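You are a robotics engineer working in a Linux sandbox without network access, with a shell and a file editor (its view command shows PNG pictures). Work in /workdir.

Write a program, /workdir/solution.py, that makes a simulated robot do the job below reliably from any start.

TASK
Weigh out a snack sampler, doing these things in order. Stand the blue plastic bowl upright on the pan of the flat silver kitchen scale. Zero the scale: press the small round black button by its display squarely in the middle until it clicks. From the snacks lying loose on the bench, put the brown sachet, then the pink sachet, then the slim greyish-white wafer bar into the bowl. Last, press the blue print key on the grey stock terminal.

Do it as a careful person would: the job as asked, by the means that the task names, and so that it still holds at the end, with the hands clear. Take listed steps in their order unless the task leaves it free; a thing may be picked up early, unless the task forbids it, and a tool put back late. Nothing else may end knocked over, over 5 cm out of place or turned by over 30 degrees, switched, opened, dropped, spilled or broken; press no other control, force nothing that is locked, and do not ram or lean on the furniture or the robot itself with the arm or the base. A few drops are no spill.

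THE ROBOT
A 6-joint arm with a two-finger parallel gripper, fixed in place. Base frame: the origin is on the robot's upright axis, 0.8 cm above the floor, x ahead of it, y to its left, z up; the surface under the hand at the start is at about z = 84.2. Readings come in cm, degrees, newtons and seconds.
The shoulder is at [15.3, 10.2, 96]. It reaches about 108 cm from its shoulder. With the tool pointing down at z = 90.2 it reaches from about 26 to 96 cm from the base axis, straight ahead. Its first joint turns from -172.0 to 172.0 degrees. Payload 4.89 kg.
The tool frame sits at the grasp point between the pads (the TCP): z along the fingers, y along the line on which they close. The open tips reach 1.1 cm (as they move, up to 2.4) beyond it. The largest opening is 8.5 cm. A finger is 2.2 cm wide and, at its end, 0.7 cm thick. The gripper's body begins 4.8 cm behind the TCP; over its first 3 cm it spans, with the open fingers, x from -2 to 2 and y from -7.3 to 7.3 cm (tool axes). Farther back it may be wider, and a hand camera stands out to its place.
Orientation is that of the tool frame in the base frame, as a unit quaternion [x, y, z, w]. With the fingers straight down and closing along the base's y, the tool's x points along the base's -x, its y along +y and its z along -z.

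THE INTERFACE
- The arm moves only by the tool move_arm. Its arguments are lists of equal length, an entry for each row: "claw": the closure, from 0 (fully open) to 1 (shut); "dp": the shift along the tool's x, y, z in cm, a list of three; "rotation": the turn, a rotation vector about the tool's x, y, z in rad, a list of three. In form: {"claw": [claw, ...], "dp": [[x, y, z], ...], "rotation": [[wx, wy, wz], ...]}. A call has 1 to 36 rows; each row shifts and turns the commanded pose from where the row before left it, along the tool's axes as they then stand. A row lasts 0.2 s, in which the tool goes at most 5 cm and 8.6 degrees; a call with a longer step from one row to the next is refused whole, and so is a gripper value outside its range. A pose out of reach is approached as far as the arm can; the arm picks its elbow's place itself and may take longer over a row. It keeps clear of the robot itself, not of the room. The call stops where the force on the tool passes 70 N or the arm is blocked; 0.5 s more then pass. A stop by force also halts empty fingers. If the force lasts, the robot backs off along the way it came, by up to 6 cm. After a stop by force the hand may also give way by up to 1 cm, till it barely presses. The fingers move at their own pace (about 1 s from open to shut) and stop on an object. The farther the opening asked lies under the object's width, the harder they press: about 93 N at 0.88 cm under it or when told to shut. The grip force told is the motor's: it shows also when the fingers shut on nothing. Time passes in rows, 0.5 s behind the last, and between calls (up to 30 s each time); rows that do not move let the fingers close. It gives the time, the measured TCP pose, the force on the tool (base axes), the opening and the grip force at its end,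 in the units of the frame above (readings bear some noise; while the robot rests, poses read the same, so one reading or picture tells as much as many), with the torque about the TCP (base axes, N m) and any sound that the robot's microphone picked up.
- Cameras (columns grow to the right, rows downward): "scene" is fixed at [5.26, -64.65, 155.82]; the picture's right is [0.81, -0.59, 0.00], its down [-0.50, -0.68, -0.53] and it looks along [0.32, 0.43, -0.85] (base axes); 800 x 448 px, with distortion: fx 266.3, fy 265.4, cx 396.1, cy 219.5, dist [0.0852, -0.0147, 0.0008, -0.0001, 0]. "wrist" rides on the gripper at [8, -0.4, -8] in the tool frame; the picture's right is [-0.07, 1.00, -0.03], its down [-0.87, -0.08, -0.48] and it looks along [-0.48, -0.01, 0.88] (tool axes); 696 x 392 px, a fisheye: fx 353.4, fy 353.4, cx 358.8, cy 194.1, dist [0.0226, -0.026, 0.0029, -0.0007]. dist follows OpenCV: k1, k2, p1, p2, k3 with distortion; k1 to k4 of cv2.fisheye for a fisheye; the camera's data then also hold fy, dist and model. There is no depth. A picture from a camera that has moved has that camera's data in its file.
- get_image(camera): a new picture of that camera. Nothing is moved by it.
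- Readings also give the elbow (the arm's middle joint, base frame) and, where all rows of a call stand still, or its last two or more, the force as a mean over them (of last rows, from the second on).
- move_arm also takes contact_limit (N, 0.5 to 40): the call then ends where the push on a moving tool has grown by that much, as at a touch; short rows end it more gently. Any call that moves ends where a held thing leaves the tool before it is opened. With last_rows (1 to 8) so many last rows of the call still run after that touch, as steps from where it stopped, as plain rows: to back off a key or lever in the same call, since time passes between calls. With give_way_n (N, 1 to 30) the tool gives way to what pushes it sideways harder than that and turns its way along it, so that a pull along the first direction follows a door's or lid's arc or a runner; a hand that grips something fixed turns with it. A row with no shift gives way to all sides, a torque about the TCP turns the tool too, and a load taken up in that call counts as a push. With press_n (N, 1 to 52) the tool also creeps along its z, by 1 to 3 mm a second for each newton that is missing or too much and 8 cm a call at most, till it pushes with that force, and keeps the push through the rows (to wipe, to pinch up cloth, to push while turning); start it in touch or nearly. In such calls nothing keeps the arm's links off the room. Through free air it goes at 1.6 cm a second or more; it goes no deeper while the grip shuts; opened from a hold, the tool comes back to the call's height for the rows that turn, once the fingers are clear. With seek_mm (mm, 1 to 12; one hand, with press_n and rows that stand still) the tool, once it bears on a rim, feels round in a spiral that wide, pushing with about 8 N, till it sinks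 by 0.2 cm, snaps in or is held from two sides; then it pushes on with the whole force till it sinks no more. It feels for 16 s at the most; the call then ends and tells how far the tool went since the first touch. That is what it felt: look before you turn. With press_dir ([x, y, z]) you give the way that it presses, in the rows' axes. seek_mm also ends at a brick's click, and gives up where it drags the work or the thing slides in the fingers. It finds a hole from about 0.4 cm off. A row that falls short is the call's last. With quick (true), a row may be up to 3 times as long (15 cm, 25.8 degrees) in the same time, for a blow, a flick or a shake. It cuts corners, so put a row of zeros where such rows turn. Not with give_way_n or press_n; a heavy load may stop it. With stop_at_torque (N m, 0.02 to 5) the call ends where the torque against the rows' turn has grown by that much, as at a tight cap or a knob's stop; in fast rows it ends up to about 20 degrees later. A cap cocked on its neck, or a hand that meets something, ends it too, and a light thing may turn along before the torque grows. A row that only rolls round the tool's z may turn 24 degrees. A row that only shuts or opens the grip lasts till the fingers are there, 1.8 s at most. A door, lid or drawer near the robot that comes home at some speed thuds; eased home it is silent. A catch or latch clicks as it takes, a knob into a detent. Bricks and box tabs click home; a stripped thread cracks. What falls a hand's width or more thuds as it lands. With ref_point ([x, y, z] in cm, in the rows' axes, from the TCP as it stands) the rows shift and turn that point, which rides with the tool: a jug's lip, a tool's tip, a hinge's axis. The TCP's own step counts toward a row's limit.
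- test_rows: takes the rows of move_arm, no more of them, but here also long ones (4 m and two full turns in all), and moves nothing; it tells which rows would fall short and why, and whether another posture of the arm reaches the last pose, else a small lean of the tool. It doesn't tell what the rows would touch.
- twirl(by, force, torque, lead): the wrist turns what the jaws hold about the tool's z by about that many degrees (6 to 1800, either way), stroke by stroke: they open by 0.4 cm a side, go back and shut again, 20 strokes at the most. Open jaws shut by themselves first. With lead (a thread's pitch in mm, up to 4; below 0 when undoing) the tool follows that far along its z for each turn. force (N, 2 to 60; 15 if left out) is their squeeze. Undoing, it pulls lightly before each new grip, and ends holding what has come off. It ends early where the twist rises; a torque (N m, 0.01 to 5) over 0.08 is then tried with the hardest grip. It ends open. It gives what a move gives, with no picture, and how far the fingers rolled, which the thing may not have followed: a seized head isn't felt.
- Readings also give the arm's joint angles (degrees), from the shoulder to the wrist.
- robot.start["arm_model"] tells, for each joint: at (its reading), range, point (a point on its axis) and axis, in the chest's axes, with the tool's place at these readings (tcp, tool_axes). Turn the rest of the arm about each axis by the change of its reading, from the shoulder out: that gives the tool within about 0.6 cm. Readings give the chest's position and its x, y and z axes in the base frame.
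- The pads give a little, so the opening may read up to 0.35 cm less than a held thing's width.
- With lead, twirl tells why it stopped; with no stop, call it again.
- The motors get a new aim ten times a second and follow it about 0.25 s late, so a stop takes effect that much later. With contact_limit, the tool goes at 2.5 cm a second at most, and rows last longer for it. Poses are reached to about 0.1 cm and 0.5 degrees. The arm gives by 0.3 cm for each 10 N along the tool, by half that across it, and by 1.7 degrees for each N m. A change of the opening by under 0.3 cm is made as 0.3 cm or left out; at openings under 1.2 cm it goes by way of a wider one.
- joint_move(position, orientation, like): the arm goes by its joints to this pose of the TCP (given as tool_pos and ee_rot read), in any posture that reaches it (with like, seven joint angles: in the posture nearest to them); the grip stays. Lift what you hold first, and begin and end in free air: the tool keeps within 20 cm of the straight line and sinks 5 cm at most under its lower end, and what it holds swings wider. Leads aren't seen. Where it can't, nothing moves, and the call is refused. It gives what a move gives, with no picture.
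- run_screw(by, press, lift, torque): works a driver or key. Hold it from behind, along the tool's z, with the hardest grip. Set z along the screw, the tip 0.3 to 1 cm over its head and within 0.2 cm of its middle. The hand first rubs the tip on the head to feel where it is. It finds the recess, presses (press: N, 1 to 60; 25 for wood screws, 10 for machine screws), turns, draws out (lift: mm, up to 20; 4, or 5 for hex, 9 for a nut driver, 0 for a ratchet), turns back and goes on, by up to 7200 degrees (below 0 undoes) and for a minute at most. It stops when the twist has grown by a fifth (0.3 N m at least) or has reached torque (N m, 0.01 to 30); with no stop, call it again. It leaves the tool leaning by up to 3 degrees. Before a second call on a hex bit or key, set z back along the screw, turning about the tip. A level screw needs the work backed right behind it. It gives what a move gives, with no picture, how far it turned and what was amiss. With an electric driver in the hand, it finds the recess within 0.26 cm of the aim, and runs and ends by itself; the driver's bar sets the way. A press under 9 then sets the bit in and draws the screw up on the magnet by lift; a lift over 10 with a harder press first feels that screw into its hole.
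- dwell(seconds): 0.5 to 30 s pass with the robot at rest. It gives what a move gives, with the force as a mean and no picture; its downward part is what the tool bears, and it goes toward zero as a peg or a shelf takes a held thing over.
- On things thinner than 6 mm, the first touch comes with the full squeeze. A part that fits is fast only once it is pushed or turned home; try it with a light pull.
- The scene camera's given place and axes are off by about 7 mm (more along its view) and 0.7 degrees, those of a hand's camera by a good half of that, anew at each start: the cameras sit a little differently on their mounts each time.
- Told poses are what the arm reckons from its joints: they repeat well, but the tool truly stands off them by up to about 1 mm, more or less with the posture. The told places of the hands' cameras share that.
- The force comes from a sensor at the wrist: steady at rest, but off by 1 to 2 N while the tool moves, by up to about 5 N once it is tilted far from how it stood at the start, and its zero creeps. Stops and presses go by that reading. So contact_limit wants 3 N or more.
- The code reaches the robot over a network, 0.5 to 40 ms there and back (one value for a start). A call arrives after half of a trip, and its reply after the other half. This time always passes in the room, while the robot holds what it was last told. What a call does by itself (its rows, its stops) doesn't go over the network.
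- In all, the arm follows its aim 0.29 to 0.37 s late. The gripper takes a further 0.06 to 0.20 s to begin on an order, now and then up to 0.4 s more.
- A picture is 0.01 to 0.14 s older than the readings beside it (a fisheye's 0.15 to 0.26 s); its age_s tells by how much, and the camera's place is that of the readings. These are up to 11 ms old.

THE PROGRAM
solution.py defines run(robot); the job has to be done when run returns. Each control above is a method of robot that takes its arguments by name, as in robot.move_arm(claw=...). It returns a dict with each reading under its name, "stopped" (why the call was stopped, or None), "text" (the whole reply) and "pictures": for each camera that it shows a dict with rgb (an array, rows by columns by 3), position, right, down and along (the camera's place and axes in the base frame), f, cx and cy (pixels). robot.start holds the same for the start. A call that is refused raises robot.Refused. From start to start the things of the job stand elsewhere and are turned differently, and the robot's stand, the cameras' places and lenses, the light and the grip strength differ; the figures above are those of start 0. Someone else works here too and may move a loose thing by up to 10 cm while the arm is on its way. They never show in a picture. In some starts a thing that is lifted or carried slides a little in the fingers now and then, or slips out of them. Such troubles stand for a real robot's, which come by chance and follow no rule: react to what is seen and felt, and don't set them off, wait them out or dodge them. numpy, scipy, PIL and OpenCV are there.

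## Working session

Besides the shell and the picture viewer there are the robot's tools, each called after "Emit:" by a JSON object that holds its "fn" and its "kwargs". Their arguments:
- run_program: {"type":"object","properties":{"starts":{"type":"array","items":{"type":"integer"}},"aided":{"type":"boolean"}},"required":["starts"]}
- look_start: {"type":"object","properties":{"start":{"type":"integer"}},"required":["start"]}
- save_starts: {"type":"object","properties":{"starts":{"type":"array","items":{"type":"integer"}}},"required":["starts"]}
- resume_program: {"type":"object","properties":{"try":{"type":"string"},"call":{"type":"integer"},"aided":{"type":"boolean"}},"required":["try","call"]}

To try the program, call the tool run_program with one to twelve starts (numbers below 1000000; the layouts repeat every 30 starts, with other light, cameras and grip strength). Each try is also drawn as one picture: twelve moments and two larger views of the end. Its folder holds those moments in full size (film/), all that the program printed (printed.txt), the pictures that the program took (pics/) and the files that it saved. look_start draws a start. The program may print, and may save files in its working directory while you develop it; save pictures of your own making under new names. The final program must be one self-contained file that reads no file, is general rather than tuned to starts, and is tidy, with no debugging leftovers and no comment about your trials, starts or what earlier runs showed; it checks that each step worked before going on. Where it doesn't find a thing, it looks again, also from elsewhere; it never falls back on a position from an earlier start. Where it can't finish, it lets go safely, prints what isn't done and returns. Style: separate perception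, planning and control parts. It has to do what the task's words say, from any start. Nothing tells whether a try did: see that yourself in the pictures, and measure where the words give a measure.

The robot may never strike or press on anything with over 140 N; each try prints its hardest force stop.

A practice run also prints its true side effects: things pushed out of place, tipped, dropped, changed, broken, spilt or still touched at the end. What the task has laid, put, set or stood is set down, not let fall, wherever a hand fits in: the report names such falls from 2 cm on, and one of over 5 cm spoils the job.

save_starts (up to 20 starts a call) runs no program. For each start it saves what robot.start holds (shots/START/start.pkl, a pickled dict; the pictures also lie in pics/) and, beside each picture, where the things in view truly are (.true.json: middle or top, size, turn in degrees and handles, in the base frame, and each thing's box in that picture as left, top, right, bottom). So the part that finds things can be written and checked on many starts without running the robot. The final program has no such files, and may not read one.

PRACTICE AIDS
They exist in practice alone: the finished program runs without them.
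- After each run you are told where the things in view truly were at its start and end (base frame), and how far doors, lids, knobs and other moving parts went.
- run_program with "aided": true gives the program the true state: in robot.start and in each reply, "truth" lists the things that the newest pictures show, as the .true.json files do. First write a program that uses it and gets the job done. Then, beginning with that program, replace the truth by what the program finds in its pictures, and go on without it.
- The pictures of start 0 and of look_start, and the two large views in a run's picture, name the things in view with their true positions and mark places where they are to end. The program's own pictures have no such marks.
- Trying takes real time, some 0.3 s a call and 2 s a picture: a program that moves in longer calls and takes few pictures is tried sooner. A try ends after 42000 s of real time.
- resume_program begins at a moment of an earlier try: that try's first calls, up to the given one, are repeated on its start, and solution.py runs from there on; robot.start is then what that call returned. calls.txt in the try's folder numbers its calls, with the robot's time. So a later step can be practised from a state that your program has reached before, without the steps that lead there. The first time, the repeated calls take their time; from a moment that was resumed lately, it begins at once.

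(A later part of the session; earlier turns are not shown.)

```bash
cd /workdir && cat src/h_job.py
```

```text
# ======================================================================================
# The job
# ======================================================================================

ATTEMPTS = 5
VIEWS_KEPT = 30
NEAREST, FARTHEST = 32.0, 103.0     # from the robot's axis, where things are looked for
TRAVEL_HEIGHT = 16.0        # of the TCP over the bench
CARRY_STEP = 3.0
RIM_OPENING = 3.6           # of the fingers, to pass over the bowl's wall
OFF_MIDDLE = 2.0            # how far the bowl may stand from the middle of the pan
ZERO_WIDTH = 3.4            # "0 g" is narrower than this, any other weight here wider


class Lookout:
    """Takes the wrist camera to where things may be, until it has seen them well."""

    def __init__(self, arm):
        self.arm, self.bench = arm, None
        self.wide_views = {}        # the latest views from afar, each with its scans by design

    @property
    def floor(self):
        return self.bench + TRAVEL_HEIGHT

    def remember(self, view):
        self.wide_views[view] = {}
        if len(self.wide_views) > VIEWS_KEPT:
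            del self.wide_views[next(iter(self.wide_views))]
        return view

    def measure_bench(self):
        """The bench's height, roughly, from views a little to the side of each other."""
        self.arm.grip(FULL_OPENING)
        self.remember(self.arm.look_from_room())
        start, first = self.arm.pose, self.remember(self.arm.look())
        heights = start.point[2] - np.arange(12.0, 65.0, 0.5)
        for side in (-90, 90, 0):
            self.arm.move(start.moved(10.0 * heading(bearing(start.point) + side)))
            height, agreement = surface_height(first, self.remember(self.arm.look()),
                                               start.point - 36.0 * UP, heights)
            if agreement > 0.2:
                self.bench = height
                return
        raise Setback("the bench wasn't seen")

    def overview(self, spot):
        self.arm.grip(FULL_OPENING)
        self.arm.travel(self.arm.first_reachable(overview_poses(spot), self.floor), self.floor)
        return self.remember(self.arm.look())

    def _hints(self, looks):
        """Where the wide views show something with one of these looks, likeliest first."""
        found = []
        for (view, scans), design in product(self.wide_views.items(), looks):
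            if design not in scans:
                centre, radius = (view.tool.point, 45.0) if view.tool else ((0.0, 0.0), FARTHEST)
                scans[design] = scan(view, design, self._resting(design, centre), radius)
            found += [sighting for sighting in scans[design] if sighting.score > LIKELY
                      and NEAREST < level_distance(sighting.point) < FARTHEST]
        return [sighting.point for sighting in sorted(found, key=lambda s: -s.score)]

    def _resting(self, design, spot):
        return at_height(spot, self.bench + design.height)

    def _shows_bench(self, spot):
        """Whether the wide views agree that there is wood round the spot."""
        square = strip(spot - (12.0, 0.0, 0.0), spot + (12.0, 0.0, 0.0), 24.0)
        wood, seen = np.sum([bare_wood(view, square) for view in self.wide_views], 0)
        return np.mean(wood > 0.7 * seen) > 0.25

    def _search_rank(self, spot):
        """Spots that the wrist camera hasn't been over come first, and of these the near ones."""
        known = any(level_distance(spot, view.tool.point) < 18.0
                    for view in self.wide_views if view.tool)
        return known, level_distance(spot, self.arm.pose.point)

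    def _leads(self, looks, near):
        """Spots to look at: where the thing last was, where views hint at it, the whole bench."""
        grid = [np.array([x, y, self.bench]) for x, y in product(range(-90, 91, 20), repeat=2)
                if NEAREST < np.hypot(x, y) < FARTHEST]
        visited, asked_room = [], False

        def unvisited(spots, apart):
            return [s for s in spots if all(level_distance(s, v) > apart for v in visited)]

        while len(visited) < VIEWS_KEPT:
            spots = unvisited(near, 6.0) or unvisited(self._hints(looks[:2]), 6.0)
            if not spots and not asked_room:
                self.remember(self.arm.look_from_room())
                asked_room = True
                continue
            spots = spots or sorted(filter(self._shows_bench, unvisited(grid, 11.0)),
                                    key=self._search_rank)
            if not spots:
                return
            visited.append(spots[0])
            yield spots[0]

    def candidates(self, looks, near=()):
        """Good sightings, from above, of a thing that has one of these looks."""
        for spot in self._leads(looks, near):
            try:
                view = self.overview(self._resting(looks[0], spot))
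            except Setback:
                continue
            sighting = max((scan(view, design, self._resting(design, spot), 14.0, cell=0.35)[0]
                            for design in looks), key=lambda s: s.score)
            if sighting.score > SURE:
                yield refine(sighting, cell=0.25, stretch=0.2)

    def find(self, looks, near=()):
        for sighting in self.candidates(looks, near):
            return sighting
        raise Setback(f"the {looks[0].name} wasn't found")

    def find_close(self, rough, pose):
        """The sighting checked and refined from a pose just over it."""
        self.arm.travel(pose, self.floor)
        sighting = scan(self.arm.look(), rough.design, rough.point, 4.0, cell=0.3)[0]
        if sighting.score < LIKELY:
            raise Setback(f"the {rough.design.name} isn't where it was seen")
        if rough.design.on_wood:
            return refine(sighting)
        return triangulated(refine(sighting, stretch=0.2), rough)

    def scale_near(self, button, radius):
        """The scale if its button is near this point, else None, and the view of it."""
        pose = self.arm.first_reachable([display_pose(button, bearing(button))], self.floor)
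        self.arm.travel(pose, self.floor)
        view = self.arm.look()
        return find_scale(view, button, radius), view

    def find_scale(self):
        """The scale, known by its button; the button also serves to calibrate the camera."""
        for body in self.candidates([SCALE]):
            corners = [body.spot(*(sign * BUTTON_ON_SCALE)) for sign in (1, -1)]
            for corner in sorted(corners, key=level_distance):
                scale, view = self.scale_near(corner, 5.0)
                if scale:
                    button = self._calibrate_on(scale.button, view)
                    self.bench = button[2] - TARE_BUTTON.height
                    return Scale(button, (find_scale(view, button, 2.0) or scale).angle)
        raise Setback("the kitchen scale wasn't found")

    def _calibrate_on(self, button, first_view):
        sightings = [(first_view, button)]
        for pose in calibration_poses(button):
            self.arm.move(pose)
            view = self.arm.look()
            point = find_button(view, button, 5.0)
            if point is not None:
                sightings.append((view, point))
        mount, button, miss = calibrate(sightings)
        if len(sightings) < 5 or miss > 5.0:
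            raise Setback("the views of the scale's button don't agree")
        self.arm.mount.shift, self.arm.mount.turn = mount.shift, mount.turn
        return button

    def find_bowl(self, near=()):
        """The bowl's rim, measured in two views, and the view from straight above."""
        rough = self.find([BOWL], near)
        view, outward = rough.view, bearing(rough.point)
        self.arm.move(Pose(rough.point, attitude(outward, 25.0, outward + 90)).backed(18.0))
        start = Ring(rough.point, BOWL.body.size[0] / 2, UP)
        rim, share = fit_ring([view, self.arm.look()], start, (3.0, 1.5, 0.8, 0.6), blueness)
        if share < 0.5 or abs(rim.radius / start.radius - 1) > 0.15:
            raise Setback("the bowl's rim wasn't made out")
        return (replace(rim, normal=UP) if rim.tilt < 6.0 else rim), view

    def rim_again(self, view, rim):
        """The rim of the standing bowl, measured anew in one view."""
        found, share = fit_ring([view], rim, (2.5, 1.0, 0.6), blueness)
        if share < 0.35 or abs(found.radius - rim.radius) > 0.5:
            raise Setback("the bowl isn't where it stood")
        return replace(found, radius=rim.radius)


class Job:
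    """The steps of the task. Each raises a Setback unless it has seen that it worked."""

    def __init__(self, robot):
        self.arm = Arm(robot)
        self.lookout = Lookout(self.arm)
        self.scale = self.rim = self.contents = None
        self.taken_from = None      # the pose and the opening at which a held thing was taken
        self.last_seen = {}         # by name, the places at which to look for a thing first
        self.searches = Counter()   # by name, how often a snack has been looked for
        self.grasps = Counter()     # by name, how often a snack has been gripped

    def steps(self):
        yield "find the scale", self.find_scale
        yield "stand the bowl on the scale", self.stand_bowl
        yield "zero the scale", self.zero_scale
        for snack in SNACKS:
            yield f"put the {snack.design.name} into the bowl", partial(self.put_in_bowl, snack)
        yield "press the print key", self.press_print

    def persist(self, name, step):
        """Try a step until it works or the attempts run out; tells which."""
        for _ in range(ATTEMPTS):
            try:
                step()
                return True
            except (Setback, self.arm.robot.Refused) as setback:
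                print(f"Setback while trying to {name}: {setback}")
                self.clear_hand()
        return False

    def clear_hand(self):
        """Set a held thing down where it came from, and lift the open hand clear."""
        if self.lookout.bench is None:
            return
        if self.taken_from:
            (pose, opening), self.taken_from = self.taken_from, None
            with suppress(Setback):
                self.arm.travel(pose.moved(3.5 * UP), self.lookout.floor, CARRY_STEP)
                self.arm.feel(pose, step=0.3)
            self.arm.grip(opening)
        with suppress(Setback):
            self.arm.move(raised(self.arm.pose, self.lookout.floor))
        self.arm.grip(FULL_OPENING)

    def carry(self, *waypoints, step=CARRY_STEP):
        """Move with a held thing; if the move is stopped, see whether it is still held."""
        try:
            self.arm.move(*waypoints, step=step)
        except Setback:
            if not self.arm.holds():
                self.taken_from = None
            raise

    def find_scale(self):
        if self.lookout.bench is None:
            self.lookout.measure_bench()
        self.scale = self.lookout.find_scale()

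    def look_at_scale(self):
        """A view of the display; notes it if the scale has been shifted."""
        scale, view = self.lookout.scale_near(self.scale.button, 13.0)
        if scale is None:
            raise Setback("the scale's button and display weren't seen")
        if (level_distance(scale.button, self.scale.button) > 0.3
                or abs(wrap(scale.angle - self.scale.angle)) > 4.0):
            self.scale = scale
        return view

    def bowl_stands(self):
        return self.rim.tilt == 0 and level_distance(self.rim.centre, self.scale.pan) < OFF_MIDDLE

    def stand_bowl(self):
        self.rim, view = self.lookout.find_bowl(self.last_seen.get(BOWL.name, ()))
        self.last_seen[BOWL.name] = [self.rim.centre]
        if not self.bowl_stands():
            self.move_bowl(view)
            self.last_seen[BOWL.name] = [self.scale.pan]
            self.rim, view = self.lookout.find_bowl([self.scale.pan])
        self.look_at_scale()
        if not self.bowl_stands():
            raise Setback("the bowl doesn't stand in the middle of the pan")

    def move_bowl(self, view):
        arm, bench, pan = self.arm, self.lookout.bench, self.scale.pan
        yaw = bearing(self.rim.centre + pan)
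        side = bowl_sides(view, self.rim, yaw, bench)[0]
        grasp = rim_grasp(self.rim, yaw, side)
        place = rim_grasp(Ring(pan + BOWL.height * UP, self.rim.radius, UP), yaw, side)
        arm.grip(RIM_OPENING)
        arm.travel(grasp.backed(4.0), self.lookout.floor)
        rim_now = self.lookout.rim_again(arm.look(), self.rim)
        if level_distance(rim_now.centre, self.rim.centre) > 0.8:
            raise Setback("the bowl has been moved")
        if arm.feel(grasp, step=0.5):
            raise Setback("a finger met the bowl's rim")
        arm.grip(0.2)
        if not arm.holds():
            arm.grip(RIM_OPENING)
            raise Setback("the fingers shut beside the bowl's wall")
        self.taken_from = grasp, RIM_OPENING
        lift = 2.5 if way_is_clear(view, self.rim, self.scale, bench) else 6.0
        floor = max(place.point[2], grasp.point[2]) + lift
        self.carry(*route(arm.pose, place.moved(2.5 * UP), floor))
        if not arm.feel(place.moved(-1.5 * UP)):
            raise Setback("the bowl didn't touch the pan")
        arm.grip(RIM_OPENING)
        self.taken_from = None
        arm.move(arm.pose.backed(5.0), step=2.0)

    def press(self, pose):
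        """Press a key with the shut fingers; tells whether it clicked."""
        self.arm.grip(0.0)
        self.arm.move(pose.backed(2.5))
        if self.arm.feel(pose.backed(0.6), step=0.4):
            raise Setback("the fingers met something over the key")
        clicked = self.arm.push_till_click()
        self.arm.move(pose.backed(3.0))
        return clicked

    def zero_scale(self):
        yaw = bearing(self.scale.pan - self.scale.button)
        above = pressing_poses(self.scale.button, yaw)[0].backed(7.5)
        self.arm.travel(above, self.lookout.floor)
        button = find_button(self.arm.look(), self.scale.button, 1.5)
        if button is None:
            self.stand_bowl()
            raise Setback("the button isn't where it was seen")
        clicked = self.press(pressing_poses(button, yaw)[0])
        self.clear_hand()
        width = reading_width(self.look_at_scale(), self.scale)
        if not (clicked if width is None else width < ZERO_WIDTH):
            raise Setback("the scale doesn't show zero")

    def look_into_bowl(self):
        """A chart of the bowl's contents; a bowl that has been shifted is first stood anew."""
        above = Pose(self.rim.centre, attitude(bearing(self.rim.centre))).backed(12.0)
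        self.arm.travel(above, self.lookout.floor)
        self.arm.grip(FULL_OPENING)
        view = self.arm.look()
        with suppress(Setback):
            self.rim = self.lookout.rim_again(view, self.rim)
            if self.bowl_stands():
                return bowl_contents(view, self.rim)
        self.stand_bowl()
        raise Setback("the bowl had been shifted")

    def lies_in_bowl(self, snack):
        """Whether the bowl has gained something of the snack's size, within its rim.

        A snack that can't be laid any better may jut out with its smaller part."""
        contents = self.look_into_bowl()
        inside, outside = np.divide(added_areas(self.contents, contents, self.rim.radius),
                                    np.prod(snack.design.body.size))
        overhang = 0.15 if self.searches[snack.name] < 3 else inside
        gained = inside > 0.22 and outside < overhang
        if gained:
            self.contents = contents
        return gained

    def put_in_bowl(self, snack):
        if self.contents is None:
            self.contents = self.look_into_bowl()
        if self.grasps[snack.name] and self.lies_in_bowl(snack):
            return
        self.lay_in_bowl(snack, *self.take(snack))
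        if not self.lies_in_bowl(snack):
            raise Setback("it doesn't lie within the bowl")

    def take(self, snack):
        """Grip the snack; gives the view of it in the fingers, and its place along the tool's x."""
        arm, lookout = self.arm, self.lookout

        def best_grasp(sighting):
            self.last_seen[snack.name] = [sighting.point]
            return arm.first_reachable(snack_grasps(snack, sighting, self.rim),
                                       sighting.point[2] + 5.0)

        looks = snack.looks if self.searches[snack.name] else [snack.design]
        self.searches[snack.name] += 1
        rough = lookout.find(looks, self.last_seen.get(snack.name, ()))
        sighting = lookout.find_close(rough, raised(best_grasp(rough), rough.point[2] + 5.0))
        grasp = best_grasp(sighting)
        arm.grip(snack.wide_opening)
        arm.travel(grasp.moved(3.5 * UP), arm.pose.point[2])
        arm.feel(grasp.moved(-1.4 * UP))
        if arm.pose.point[2] > grasp.point[2] + 0.7:
            raise Setback("a finger came down on something")
        arm.pinch(snack.holding_opening(self.grasps[snack.name]))
        gripped = arm.look()
        if clutter(gripped, grip_window(gripped, snack.design)) < 0.4 and not arm.holds():
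            arm.grip(snack.wide_opening)
            raise Setback("it didn't lie between the fingers")
        self.grasps[snack.name] += 1
        self.taken_from = arm.pose, snack.wide_opening
        return gripped, arm.pose.to_tool(sighting.point)[0]

    def check_grip(self, snack, gripped):
        """A view of the held snack, and how far it has slid; a Setback if it is gone."""
        view = self.arm.look()
        slide, likeness = slide_in_grip(gripped, view, snack.design)
        if likeness < 0.6 and not self.arm.holds():
            self.taken_from = None
            raise Setback("it is no longer between the fingers")
        return view, slide[0] if likeness > 0.35 and abs(slide[0]) > 0.7 else 0.0

    def lay_in_bowl(self, snack, gripped, offset):
        arm, origin = self.arm, self.arm.pose.point
        height = max(self.rim.centre[2] + 6.0, origin[2] + 4.0)
        self.carry(raised(arm.pose, origin[2] + 3.0), step=1.0)
        self.carry(raised(arm.pose, height))
        self.check_grip(snack, gripped)
        self.last_seen[snack.name] = list(np.linspace(self.rim.centre, origin, 5))
        self.carry(raised(laying_pose(snack, arm.opening, offset, self.scale, self.rim), height))
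        view, slide = self.check_grip(snack, gripped)
        self.rim = self.lookout.rim_again(view, self.rim)
        rest = laying_pose(snack, arm.opening, offset + slide, self.scale, self.rim)
        self.carry(raised(rest, self.rim.centre[2] + 4.0))
        arm.feel(rest, step=0.4)
        arm.grip(snack.width + 0.3)
        self.taken_from = None
        arm.move(raised(arm.pose, height), step=1.0)

    def press_print(self):
        def best_pose(key):
            return self.arm.first_reachable(pressing_poses(key.point, key.angle - 90),
                                            key.point[2] + 9.0)

        rough = self.lookout.find([PRINT_KEY])
        key = self.lookout.find_close(rough, raised(best_pose(rough), rough.point[2] + 9.0))
        if not self.press(best_pose(key)):
            raise Setback("the key didn't click")


def run(robot):
    job = Job(robot)
    left = list(job.steps())
    while left and job.persist(*left[0]):
        left.pop(0)
    job.clear_hand()
    print("Not done: " + "; ".join(name for name, _ in left) if left else "All steps are done.")
```

```bash
cd /workdir && cat src/c_match.py src/d_measure.py src/e_checks.py
```

```text
@dataclass(frozen=True)
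class Patch:
    """A box or an ellipse of one tone on a thing's top, along and across the thing."""
    middle: tuple
    size: tuple
    tone: tuple
    rounded: bool = False

    def cover(self, along, across, blur, margin=0.0):
        """1 inside the patch and 0 outside, with an edge as wide as `blur`."""
        x, y = along - self.middle[0], across - self.middle[1]
        a, b = self.size[0] / 2 + margin, self.size[1] / 2 + margin
        if self.rounded:
            outside = (np.hypot(x / a, y / b) - 1) * min(a, b)
        else:
            outside = np.maximum(np.abs(x) - a, np.abs(y) - b)
        return np.clip(0.5 - outside / blur, 0, 1).astype(np.float32)


@dataclass(frozen=True)
class Design:
    """How a thing looks from above: its body, then the patches printed on it."""
    name: str
    height: float               # of its outline, over what it lies on
    patches: tuple
    margin: float = 1.5         # how much of the ground round it belongs to its look
    shading: float = 0.5        # how much brightness counts beside colour
    hollow: float = 0.0         # within this radius it may hold anything
    on_wood: bool = True        # whether the ground has to be the bare bench
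    trust: float = 1.0          # lower for a plain look, which other things come close to

    @property
    def body(self):
        return self.patches[0]

    @property
    def half_size(self):
        """How far its look reaches from its reference point, along and across."""
        return np.abs(self.body.middle) + np.divide(self.body.size, 2) + self.margin

    def features(self, tones):
        """Tones with the extremes cut off, so that a gaudy neighbour can't outweigh it."""
        palette = np.float32([(0, 0, 0)] + [patch.tone for patch in self.patches])
        slack = np.float32([0.25, 0.06, 0.06])
        kept = np.clip(tones, palette.min(0) - slack, palette.max(0) + slack)
        return kept * np.float32([self.shading, 1, 1])

    def weight(self, along, across, blur=0.1):
        """1 at the places that belong to its look, 0 elsewhere."""
        return (self.body.cover(along, across, blur, self.margin)
                * (np.hypot(along, across) >= self.hollow))

    def paint(self, along, across, blur):
        """The features to be expected at these places on the thing."""
        tones = np.zeros(along.shape + (3,), np.float32)
        for patch in self.patches:
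            cover = patch.cover(along, across, blur)[..., None]
            tones += cover * (np.float32(patch.tone) - tones)
        return self.features(tones)


@dataclass(frozen=True)
class Sighting:
    """Where a design fits a view, and how well: 1 is a perfect likeness."""
    design: Design
    view: View
    point: np.ndarray
    angle: float
    score: float
    zoom: float = 1.0

    def spot(self, along, across=0.0):
        return self.point + self.zoom * (along * heading(self.angle)
                                         + across * heading(self.angle + 90))


BISCUIT = (-0.07, 0.12, 0.23)
BROWN_SACHET = Design("brown sachet", 1.0, (
    Patch((0, 0), (12.3, 6.8), (-0.5, 0.09, -0.04)),
    Patch((-2.75, 0), (4.4, 5.0), (0.25, -0.27, -0.17)),
    Patch((2.4, 0), (4.8, 4.8), BISCUIT, True)), shading=0.8)
PINK_SACHET = Design("pink sachet", 1.0, (
    Patch((0, 0), (12.3, 7.6), (0.17, 0.03, -0.26)),
    Patch((0, 3.0), (12.3, 1.6), (-0.03, 0.09, -0.34)),
    Patch((1.8, -0.8), (5.2, 5.2), (-0.45, 0.28, -0.45), True),
    Patch((1.9, -0.9), (4.2, 4.4), BISCUIT, True)))
WAFER_BAR = Design("wafer bar", 1.1, (
    Patch((0, 0), (14.8, 2.8), (0.22, -0.12, -0.28)),
    Patch((-2.2, 0.65), (6.8, 1.1), (-0.05, -0.02, -0.22)),
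    Patch((2.9, -0.3), (3.2, 1.6), (0.12, -0.02, 0.02), True)))
PRINT_KEY = Design("print key", 4.65, (
    Patch((4.8, 0), (15.0, 4.8), (0.2, -0.18, -0.24)),
    Patch((0, 0), (3.6, 2.6), (-0.2, -0.45, -0.63)),
    Patch((4.8, 0), (3.6, 2.6), (-0.1, -0.65, 0.06)),
    Patch((9.6, 0), (3.6, 2.6), (-0.2, 0.6, -0.25))), margin=0.0)
BOWL = Design("blue bowl", 6.1, (
    Patch((0, 0), (14.8, 14.8), (-0.3, -1.0, -0.8), True),), shading=0.1, hollow=5.0, on_wood=False)
SCALE = Design("kitchen scale", 1.8, (
    Patch((0, 0), (22.0, 17.0), (0.25, -0.19, -0.27)),), shading=0.25)
TARE_BUTTON = Design("tare button", 1.97, (
    Patch((0, 0), (3.6, 3.6), (0.25, -0.19, -0.27), True),
    Patch((0, 0), (1.8, 1.8), (-0.7, -0.19, -0.27), True),
    Patch((0, 0), (0.8, 0.8), (-0.05, -0.19, -0.27), True)), margin=0.0, shading=0.4)
SACHET_LABEL = Patch((2.5, 0), (4.2, 4.9), (0.25, -0.22, -0.3))
BAR_LABEL = Patch((0.3, -0.55), (11.0, 0.9), (0.25, -0.22, -0.3))
DISPLAY = Patch((0, 0), (5.8, 2.4), (0.2, -0.26, -0.22))

BUTTON_RADIUS = 0.9
BUTTON_ON_SCALE = np.array([-8.6, -5.5])    # along and across, from the middle of the scale
DISPLAY_ON_SCALE = np.array([-8.6, -0.2])
PAN_ON_SCALE = np.array([1.8, 0.0])
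LIKELY, SURE = 0.3, 0.45            # scores worth a closer look, and scores to act on


def pattern_scores(chart, design, border, angles):
    """For each inner cell of the chart, the design's best agreement and its angle."""
    layers = cv2.split(design.features(chart.tone))
    energy, seen = sum(layer ** 2 for layer in layers), chart.seen.astype(np.float32)
    x, y = np.meshgrid(*[np.arange(-border, border + 1) * chart.cell] * 2)
    scores = []
    for angle in angles:
        cos, sin = heading(angle)[:2]
        places = (x * cos + y * sin, y * cos - x * sin, 1.5 * chart.cell)
        model, weight = design.paint(*places), design.weight(*places)
        weight /= weight.sum()
        spread, shared = cv2.matchTemplate(energy, weight, cv2.TM_CCORR), 0.0
        for layer, expected in zip(layers, cv2.split(model)):
            expected = expected - (expected * weight).sum()
            shared += cv2.matchTemplate(layer, expected * weight, cv2.TM_CCORR)
            spread += (expected ** 2 * weight).sum()
            spread -= cv2.matchTemplate(layer, weight, cv2.TM_CCORR) ** 2
        scores.append(2 * shared / spread * cv2.matchTemplate(seen, weight, cv2.TM_CCORR) ** 2)
    return np.max(scores, 0), np.asarray(angles, float)[np.argmax(scores, 0)]


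def colour_agreement(chart, design):
    """From 0 to 1: whether each patch, and the bench round them, has its own colour."""
    left = chart.seen & (design.weight(chart.along, chart.across) > 0.5)
    regions = []
    for patch in reversed(design.patches):
        regions.append((left & (patch.cover(chart.along, chart.across, 0.1) > 0.5), patch.tone))
        left = left & ~regions[-1][0]
    if design.margin and design.on_wood:
        regions.append((left, (0.0, 0.0, 0.0)))
    if min(region.sum() for region, _ in regions) < 5:
        return 0.0
    expected = np.array([tone for _, tone in regions])
    error = np.array([np.median(chart.tone[region], 0) for region, _ in regions]) - expected
    error -= error.mean(0) * (0.7, 0.5, 0.5)
    leeway = 0.13 + 0.3 * np.linalg.norm(expected[:, 1:], axis=1, keepdims=True)
    error = np.hstack([error[:, :1] * design.shading / 0.3, error[:, 1:] / leeway])
    return float(np.exp(-0.5 * (error ** 2).sum(1).mean()))


def edge_agreement(chart, design):
    """From 0 to 1: the share of the design's edges that show in the chart."""
    def slopes(features):
        return np.concatenate(np.gradient(cv2.GaussianBlur(features, (0, 0), 1.5), axis=(0, 1)), -1)

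    expected = slopes(design.paint(chart.along, chart.across, chart.cell))
    strength = (expected ** 2).sum(-1)
    edges = (strength > 0.05 * strength.max()) & chart.seen
    shown = (slopes(design.features(chart.tone)) * expected).sum(-1)[edges] / strength[edges]
    return float(np.clip(shown / 0.4, 0, 1).mean()) if edges.any() else 0.0


def scan(view, design, centre, radius, cell=0.5, angles=range(0, 360, 10)):
    """The places within `radius` of `centre` that are most like the design, best first."""
    border = int(np.ceil(np.hypot(*design.half_size) / cell)) + 1
    chart = Chart(view, centre, radius + border * cell, cell)
    scores, turns = pattern_scores(chart, design, border, [0] if design.body.rounded else angles)
    places = chart.point(chart.along, chart.across)[border:-border, border:-border]
    scores[np.linalg.norm(places - centre, axis=-1) > radius] = -1.0
    found = []
    while not found or (len(found) < 6 and scores.max() > 0.2):
        best = np.unravel_index(np.argmax(scores), scores.shape)
        aligned = Chart(view, places[best], design.half_size, 0.25, turns[best])
        likeness = (np.sqrt(max(scores[best], 0.0)) * colour_agreement(aligned, design)
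                    * edge_agreement(aligned, design) * design.trust)
        found.append(Sighting(design, view, places[best], float(turns[best]), float(likeness)))
        scores[np.linalg.norm(places - places[best], axis=-1) < 5.0] = -1.0
    return sorted(found, key=lambda sighting: -sighting.score)


def refine(rough, cell=0.12, stretch=0.04):
    """The sighting with its place, its angle and, within `stretch`, its size fitted closely."""
    design = rough.design
    chart = Chart(rough.view, rough.point, design.half_size, cell, rough.angle)
    used = shrunk(chart.seen, 2) & (design.weight(chart.along, chart.across) > 0.5)
    if used.sum() < 100:
        return rough
    image = design.features(cv2.GaussianBlur(chart.tone, (0, 0), 1.0))[used]
    along, across = chart.along[used], chart.across[used]
    limits = np.array([1.5, 1.5, 0.25, stretch])

    def misfit(values):
        shift_along, shift_across, turn, growth = values - 1
        x, y = along - shift_along, across - shift_across
        cos, sin = np.cos(turn) / (1 + growth), np.sin(turn) / (1 + growth)
        error = image - design.paint(x * cos + y * sin, y * cos - x * sin, 4 * cell)
        return (error - error.mean(0)).ravel()

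    fit = least_squares(misfit, np.ones(4), bounds=(1 - limits, 1 + limits), diff_step=2e-3,
                        loss="soft_l1", f_scale=0.15, x_scale=(1, 1, 0.15, 0.15), max_nfev=25)
    *shift, turn, growth = fit.x - 1
    return replace(rough, point=chart.point(*shift), angle=rough.angle + np.degrees(turn),
                   zoom=1 + growth)


@dataclass(frozen=True)
class Ring:
    """A circle in space: the bowl's rim, or the button's outline."""
    centre: np.ndarray
    radius: float
    normal: np.ndarray

    @property
    def tilt(self):
        return float(np.degrees(np.arccos(min(self.normal[2], 1.0))))

    def outward(self, angle):
        """The unit vector in the ring's plane toward this compass angle."""
        direction = heading(angle) - self.normal * (heading(angle) @ self.normal)
        return direction / np.linalg.norm(direction)


def blueness(tones):
    return np.clip((-tones[..., 1] - tones[..., 2] - 0.6) / 0.7, 0, 1)


def darkness(tones):
    return -np.exp(tones[..., 0])


def ring_edge(view, ring, span, quality):
    """The points within `span` of the ring where `quality` falls off outward."""
    radii = ring.radius + np.linspace(-span, span, 81)
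    spokes = np.array([ring.outward(angle) for angle in range(0, 360, 4)])
    tones, seen = view.sample(ring.centre + spokes[:, None] * radii[:, None])
    values = gaussian_filter1d(quality(tones), 2.5, axis=1)
    fall = (values[:, :-8] - values[:, 8:]) * (seen[:, :-8] & seen[:, 8:])
    best = np.argmax(fall, 1)
    good = (fall.max(1) > 0.08) & seen[np.arange(len(best)), np.minimum(best + 12, 80)]
    return (ring.centre + spokes * radii[best + 4, None])[good]


def fit_ring(views, ring, spans, quality):
    """The ring fitted to its edge in the views, and the share of its round that fits.

    One view gives its place in its own plane; more views give its height and tilt too."""
    share, unknowns = 0.0, 3 if len(views) == 1 else 6
    for span in spans:
        edges = [(view.frame()[0], ring_edge(view, ring, span, quality)) for view in views]
        if min(len(points) for _, points in edges) < 20:
            return ring, 0.0

        def changed(values, start=ring):
            x, y, growth, z, tilt_x, tilt_y = np.append(values, np.zeros(3))[:6]
            normal = start.normal + (tilt_x, tilt_y, 0.0)
            return Ring(start.centre + (x, y, z), start.radius + growth,
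                        normal / np.linalg.norm(normal))

        def misfit(values, edges=edges):
            trial, errors = changed(values), []
            for origin, points in edges:
                rays = points - origin
                rays *= ((trial.centre - origin) @ trial.normal / (rays @ trial.normal))[:, None]
                errors.append(np.linalg.norm(origin + rays - trial.centre, axis=1) - trial.radius)
            return np.concatenate(errors)

        tolerance = 0.06 + 0.025 * ring.radius
        fit = least_squares(misfit, np.zeros(unknowns), loss="soft_l1", f_scale=tolerance / 3)
        ring, share = changed(fit.x), np.sum(np.abs(fit.fun) < tolerance) / (90 * len(views))
    return ring, float(share)


def find_button(view, near, radius):
    """The middle of the tare button within `radius` of a point at its height, or None."""
    for rough in scan(view, TARE_BUTTON, near, radius, cell=0.15):
        if rough.score > LIKELY:
            start = Ring(rough.point, BUTTON_RADIUS, UP)
            ring, share = fit_ring([view], start, (0.45, 0.35), darkness)
            if share > 0.65 and abs(ring.radius / start.radius - 1) < 0.25:
                return ring.centre
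    return None


def calibrate(sightings):
    """The wrist camera's mount from one point sighted in views from several sides.

    Returns the mount, the point, and by how many pixels the worst sighting misses."""
    pixels = [view.pixels(point) for view, point in sightings]

    def misfit(values):
        mount = Mount(values[3:6], values[6:])
        errors = [view.pixels(values[:3], mount) - pixel
                  for (view, _), pixel in zip(sightings, pixels)]
        return np.concatenate(errors + [mount.shift / 0.6, mount.turn / 0.015])

    fit = least_squares(misfit, np.append(sightings[0][1], np.zeros(6)), x_scale="jac")
    return Mount(fit.x[3:6], fit.x[6:]), fit.x[:3], float(np.abs(fit.fun[:-6]).max())


def triangulated(sighting, other):
    """The sighting at the height where its line of sight meets that of another one."""
    def gap(z):
        return level_distance(*(s.view.slide_to(s.point, z) for s in (sighting, other)))

    z = min(sighting.point[2] + np.arange(-2.5, 2.6, 0.1), key=gap)
    return replace(sighting, point=sighting.view.slide_to(sighting.point, z))


def surface_height(first, second, centre, heights):
    """The height at which the wood and the low things on it line up in two views."""
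    def agreement(z):
        details, shared = [], True
        for view in (first, second):
            point = first.slide_to(centre, z)
            span = first.frame()[0][2] - z
            chart = Chart(view, point, 0.8 * span, span / 130)
            fine = chart.tone - cv2.GaussianBlur(chart.tone, (0, 0), 4)
            details.append(np.tanh(cv2.GaussianBlur(fine, (0, 0), 0.8) / 0.03))
            wood = np.linalg.norm(chart.tone[..., 1:], axis=-1) < 0.12
            shared &= shrunk(chart.seen, 7) & ~shrunk(~wood, 2)
        a, b = (detail[shared] for detail in details)
        return 2 * (a * b).sum() / ((a * a).sum() + (b * b).sum() + 300.0)

    scores = [agreement(z) for z in heights]
    return float(heights[int(np.argmax(scores))]), float(max(scores))


@dataclass(frozen=True)
class Scale:
    """The scale's place: its button, and the compass angle from its display to its pan."""
    button: np.ndarray
    angle: float

    def spot(self, place):
        along, across = place - BUTTON_ON_SCALE
        return self.button + along * heading(self.angle) + across * heading(self.angle + 90)

    @property
    def pan(self):
        return self.spot(PAN_ON_SCALE) - UP * (TARE_BUTTON.height - SCALE.height)

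    def display_chart(self, view, cell):
        return Chart(view, self.spot(DISPLAY_ON_SCALE), np.divide(DISPLAY.size, 2) + 0.7,
                     cell, self.angle + 90)


def find_scale(view, near, radius):
    """The scale, from its button near a point and the greenish display beside it, or None."""
    button = find_button(view, near, radius)
    if button is None:
        return None

    def contrast(angle):
        chart = Scale(button, angle).display_chart(view, 0.15)
        green = chart.tone[..., 2] - chart.tone[..., 1]
        inside = DISPLAY.cover(chart.along, chart.across, 0.1) > 0.5
        sides = [green[~inside & (chart.across * side > 0)].mean() for side in (-1, 1)]
        return (green[inside].mean() - np.mean(sides) - 0.25 * np.ptp(sides)) * chart.seen.mean()

    scores = gaussian_filter1d([contrast(angle) for angle in range(360)], 2.0, mode="wrap")
    return Scale(button, wrap(float(np.argmax(scores)))) if scores.max() > 0.04 else None


def reading_width(view, scale):
    """How wide the text in the scale's display is, or None if it can't be made out."""
    chart = scale.display_chart(view, 0.06)
    inside = DISPLAY.cover(chart.along, chart.across, 0.06, -0.2) > 0.5
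    brightness = cv2.GaussianBlur(chart.tone[..., 0], (0, 0), 1.0)
    ink = cv2.morphologyEx(brightness, cv2.MORPH_BLACKHAT, np.ones((15, 15))) * inside
    if ink.max() < 0.2 or not chart.seen[inside].all():
        return None
    return float(np.ptp(chart.along[0, (ink > 0.4 * ink.max()).sum(0) >= 3]))


def bare_wood(view, points):
    """Which of a two-dimensional array of points show bare bench, and which are in sight."""
    tones, seen = view.sample(points)
    return seen & (np.linalg.norm(tones[..., 1:], axis=-1) < 0.14) & (tones[..., 0] > -0.7), seen


def clutter(view, points):
    """The share of the points at which something lies on the bench."""
    wood, seen = bare_wood(view, points)
    return float(np.mean(seen & ~wood))


def grip_window(view, design, shift=(0.0, 0.0, 0.0)):
    """A grid of points on the half of a gripped snack that the wrist camera sees."""
    length, width = design.body.size
    x, y = np.meshgrid(np.arange(1.5, length / 2 - 0.6, 0.12),
                       np.arange(-0.4 * width, 0.4 * width, 0.12))
    return view.tool.to_base(np.stack([x, y, np.full_like(x, 1.3)], -1) + shift)


def slide_in_grip(gripped, now, design):
    """How far a snack has slid along the tool's axes since it was gripped, and the share
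    of it that still looks the same there."""
    def blurred(view, shift):
        tones, seen = view.sample(grip_window(view, design, shift))
        return cv2.GaussianBlur(tones * np.float32([0.25, 1, 1]), (0, 0), 1.5), shrunk(seen, 2)

    def likeness(shift):
        image, seen = blurred(now, shift)
        change = (image - model)[seen & model_seen]
        if len(change) < 0.5 * seen.size:
            return 0.0
        change -= np.clip(np.median(change, 0), -light, light)
        return float(np.exp(-(change ** 2).sum(1) / 0.1 ** 2).mean())

    model, model_seen = blurred(gripped, np.zeros(3))
    light = np.float32([0.08, 0.02, 0.02])
    best = max(product(np.arange(-3.0, 3.1, 0.3), (-0.25, 0.0, 0.25), (0.0, 0.5, 1.0, 1.5)),
               key=likeness)
    return np.array(best), likeness(best)


def bowl_contents(view, rim):
    """A chart of the bowl with what lies in it and over its rim."""
    return Chart(view, rim.centre, 0.85 * BOWL.body.size[0], 0.15)


def added_areas(before, after, radius):
    """The areas in cm2 that a thing new to the bowl covers within the rim and outside it."""
    change = cv2.GaussianBlur((after.tone - before.tone) * np.float32([0.5, 1, 1]), (0, 0), 2.0)
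    changed = (np.linalg.norm(change, axis=-1) > 0.2) & before.seen & after.seen
    _, blobs = cv2.connectedComponents((~shrunk(~shrunk(changed, 3), 3)).astype(np.uint8))
    beyond = np.hypot(after.along, after.across) - radius
    inside = (blobs > 0) & (beyond < -0.7)
    outside = np.isin(blobs, blobs[inside]) & (beyond > 0.3)
    return inside.sum() * after.cell ** 2, outside.sum() * after.cell ** 2
```

```bash
cd /workdir && cat dev/spy.py dev/drop.py dev/e10.py dev/ed.py dev/common.py dev/show.py; ls runs | tail -30; ls shots | tr '\n' ' '
```

```text
# ---- development trace (not part of the final program)
import pickle as _pickle, time as _time
np.set_printoptions(precision=2, suppress=True, linewidth=200)
_SHOTS, _LOG, _STATE = [], [], {"t": 0.0, "truth": {}, "tag": ""}
def _log(*a): _LOG.append(f"{_STATE['t']:6.1f} #{len(_SHOTS)-1:<3d} " + " ".join(str(x) for x in a))
def _short(r):
    if isinstance(r, (tuple, list)): return "(" + ", ".join(_short(x) for x in r[:3]) + ")"
    if isinstance(r, Sighting): return f"S{len(r.design.patches)}{r.point} a{r.angle:.0f} s{r.score:.2f} z{r.zoom:.2f}"
    if isinstance(r, Ring): return f"R{r.centre} r{r.radius:.2f} t{r.tilt:.1f}"
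    if isinstance(r, Scale): return f"Scale{r.button} a{r.angle:.0f} pan{r.pan}"
    if isinstance(r, Mount): return f"M{r.shift}{np.degrees(r.turn)}"
    if isinstance(r, Pose): return f"P{coordinates(r)}"
    if isinstance(r, (float, np.floating)): return f"{r:.3f}"
    if isinstance(r, (View, Chart)): return "."
    return str(r)
def _trace(name, when=lambda *a, **k: True):
    f = globals()[name]
    def g(*a, **k):
        r = f(*a, **k)
        if when(*a, **k): _log(name, *[x.name for x in a if isinstance(x, Design)], _short(r[:2] if name == "scan" else r))
        return r
    globals()[name] = g
for _n in ("surface_height", "calibrate", "find_scale", "reading_width", "slide_in_grip", "added_areas", "triangulated", "refine", "way_is_clear", "bowl_sides"):
    if _n in globals(): _trace(_n)
_trace("scan", lambda v, d, c, r, *a, **k: r < 40 and d is not TARE_BUTTON)
_trace("fit_ring", lambda v, ring, *a: ring.radius > 3)
class _Spy:
    def __init__(s, robot): s.r, s.start, s.Refused, s.last = robot, robot.start, robot.Refused, robot.start
    def __getattr__(s, name):
        def call(**k):
            import sys
            r = getattr(s.r, name)(**k)
            tr = r.get("truth") or []
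            for t in (tr if isinstance(tr, list) else tr["things"]): _STATE["truth"][t["name"]] = t
            f, names = sys._getframe(1), []
            while f: names.append(f.f_code.co_name); f = f.f_back
            where = "<".join(n for n in names[:names.index("persist") if "persist" in names else 3] if n[0] not in "_<")
            if "tool_pos" in r: s.last = r; _STATE["t"] = r["time"]
            if name == "get_image" and len(_SHOTS) < 110:
                l = s.last; c = k["camera"]
                _SHOTS.append(dict(tag=where, cam=c, pic=r["pictures"][c], p=np.array(l["tool_pos"]), R=Rotation.from_quat(l["ee_rot"]).as_matrix(), w=l["grip_width"], t=l["time"], truth=dict(_STATE["truth"]), mount=(_STATE["arm"].mount.shift, _STATE["arm"].mount.turn)))
            if name == "test_rows" and r.get("would fall short"): _log("short", str(r["would fall short"])[:120])
            if name == "move_arm" and (r["stopped"] or r.get("heard") or len(k) > 3 or len(k["claw"]) == 1 and "grip" in where or "pinch" in where or "carry" in where):
                _log(where, np.array(r["tool_pos"]), "F", r["wrist_force"], "w", r["grip_width"], r["gripper_force"], k.get("press_n", ""), (r["stopped"] or "")[:40], r.get("heard") or "")
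            return r
        return call
_mgf = Arm.holds
def _mgf2(self):
    r = _mgf(self); _log("holds", r, self.robot.last["gripper_force"]); return r
Arm.holds = _mgf2
_arm_init, _run, _print = Arm.__init__, run, print
def _init(self, robot): _arm_init(self, robot); _STATE["arm"] = self
Arm.__init__ = _init
def print(*a): _print(f"[{_STATE['t']:.0f}s]", *a); _log("PRINT", *a)
def run(robot):
    t0 = _time.process_time()
    try: _run(_Spy(robot))
    finally:
        _log("cpu", round(_time.process_time() - t0, 1))
        open("log.txt", "w").write("\n".join(_LOG) + "\n"); _pickle.dump(_SHOTS, open("shots.pkl", "wb"))

# ---- development fault injection
_carry, _DROPPED = Job.carry, set()
def _carry2(self, *wps, step=CARRY_STEP):
    arm = self.arm; a, b = arm.pose, wps[-1]; key = len(self.grasps)
    if level_distance(a.point, b.point) > 10 and key not in _DROPPED:
        _DROPPED.add(key)
        rng = np.random.default_rng(int(abs(arm.robot.start["tool_pos"][0]) * 1000) + key)
        f = rng.uniform(0.15, 1.0)
        if len(wps) > 1: arm.move(wps[0], step=step); a = arm.pose
        ps = poses_between(a, raised(b, a.point[2]), 0.5, 8); p = ps[int(f * (len(ps) - 1))]
        arm.move(p, step=step); w = FULL_OPENING * (1 - arm.claw)
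        arm.grip(min(8.5, w + 3.5)); arm.grip(w)
        print("DROP", key, "at", round(level_distance(p.point, b.point), 1), "before the goal")
        wps = wps[-1:]
    _carry(self, *wps, step=step)
Job.carry = _carry2
def run(robot):
    np.set_printoptions(precision=1,suppress=True)
    arm=Arm(robot); spot=np.array([-2.6,-62.8,85.8]); out=bearing(spot)
    print(robot.get_image(camera='scene')['pictures']['scene']['position'], robot.start['joint angles'])
    first=True
    for yaw in (-91,89):
      for lean in (0,8,15,22,30,40):
        row=[]
        for tw in range(0,360,45):
            pose=Pose(spot,attitude(yaw,lean,out+tw)).backed(1.1)
            r=robot.test_rows(**arm._rows(arm._path(route(arm.pose,pose,92),12,25)))
            s=r.get('would fall short')
            if first: print(r['text'][:900]); first=False
            row.append('ok' if not s else str(s).split('short by ')[-1][:4]+('' if 'no clear' in str(s) else '*'))
            if not lean: break
        print(yaw,lean,row)
def sub(path, old, new, count=1):
    path='/workdir/src/'+path if not path.startswith('/') else path
    s=open(path).read()
    assert s.count(old)>=1, ('missing', old[:60])
    assert count!=1 or s.count(old)==1, ('several', old[:60])
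    open(path,'w').write(s.replace(old,new))
def between(path, start, end, new):
    path='/workdir/src/'+path if not path.startswith('/') else path
    s=open(path).read(); a=s.index(start); b=s.index(end,a+1) if end else len(s)
    open(path,'w').write(s[:a]+new+s[b:])
import json,pickle,numpy as np
def load(i):
    s=pickle.load(open(f'/workdir/shots/{i}/start.pkl','rb'))
    t={}
    for c in ('wrist','scene'):
        for x in json.load(open(f'/workdir/shots/{i}/pics/000_{c}.true.json'))['things']: t[x['name']]=x
    return s,t
import glob,sys,types,cv2
from scipy.spatial.transform import Rotation
from mont import mont
np.set_printoptions(precision=2,suppress=True,linewidth=200)
def source(): return ''.join(open(f).read() for f in sorted(glob.glob('/workdir/src/*.py')))
S=types.ModuleType('S'); sys.modules['S']=S; exec(compile(source(),'/workdir/view/_all.py','exec'),S.__dict__); open('/workdir/view/_all.py','w').write(source())
def mkview(s,mount=None):
    if s['cam']=='scene': return S.View(s['pic'],S.Mount())
    return S.View(s['pic'],mount or S.Mount(),S.Pose(s['p'],s['R']),s['w'])
def runs(pat='007_*'):
    for d in sorted(glob.glob('/workdir/runs/'+pat)):
        try: yield d.split('start')[-1],pickle.load(open(d+'/shots.pkl','rb'))
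        except FileNotFoundError: pass
def starts():
    for d in sorted(glob.glob('/workdir/shots/*'),key=lambda d:int(d.split('/')[-1])):
        i=int(d.split('/')[-1]); s,t=load(i)
        yield i,[dict(tag='start',cam=c,pic=s['pictures'][c],p=np.array(s['tool_pos']),R=Rotation.from_quat(s['ee_rot']).as_matrix(),w=8.5,truth=t) for c in ('scene','wrist')]
def tone2bgr(t):
    t=t+np.float32([4.85,0.27,0.35]); g=t[...,0]-(t[...,1]-t[...,2])/3
    return np.clip(np.exp(np.stack([g-t[...,2],g,g+t[...,1]],-1))-10,0,255).astype(np.uint8)
def true_pose(T,n):
    z0=T['kitchen scale pan']['top'][2]-1.8
    if n=='scale':
        t=T['kitchen scale pan']; a=t['yaw']+90; return np.array(t['top'])-1.81*S.heading(a),a
    if n=='key': return np.array(T['print key']['centre'])+[0,0,.35],T['kitchen scale pan']['yaw']+180
    if n=='bowl': return np.array(T['plastic bowl']['centre'])+[0,0,3.05],0
    t=T[dict(brown='cocoa biscuit sachet',pink='sugar cracker sachet',bar='coconut wafer bar')[n]]
    if 'yaw' in t: return np.array(t['centre']),t['yaw']+90
    c=np.array(t['corners']); e=[c[1]-c[0]+c[2]-c[3],c[2]-c[1]+c[3]-c[0]]
    return np.array(t['centre']),S.bearing(max(e,key=np.linalg.norm))
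import sys,pickle,glob,cv2
from mont import mont
d=glob.glob('/workdir/runs/'+sys.argv[1])[0]; sh=pickle.load(open(d+'/shots.pkl','rb'))
ids=[int(x) for x in sys.argv[2].split(',')]; sc=float(sys.argv[3]) if len(sys.argv)>3 else 0.55
mont([cv2.cvtColor(sh[i]['pic']['rgb'],cv2.COLOR_RGB2BGR) for i in ids],min(len(ids),int(1600/(696*sc))),'/workdir/view/a.png',[f"{i} {sh[i]['tag'][5:22]}" for i in ids],sc)
if len(sys.argv)>4:
    for i in ids:
        t=[t for n,t in sh[i]['truth'].items() if sys.argv[4] in n][0]; print(i,sh[i]['t'],sh[i]['p'],t['centre'],t.get('yaw'))
013_start101
014_start101
014_start119
014_start98
015_start101
015_start103
015_start104
015_start105
015_start119
015_start98
016_start106
016_start107
016_start108
016_start109
016_start110
016_start111
016_start112
016_start113
017_start105
018_start105
019_start107
019_start110
019_start113
020_start110
020_start113
021_start114
021_start115
021_start116
021_start117
022_start114
0 1 10 11 12 13 14 15 16 17 18 19 2 20 21 22 23 24 25 26 27 28 29 3 30 31 32 33 34 35 36 37 38 39 4 5 6 7 8 9 
```

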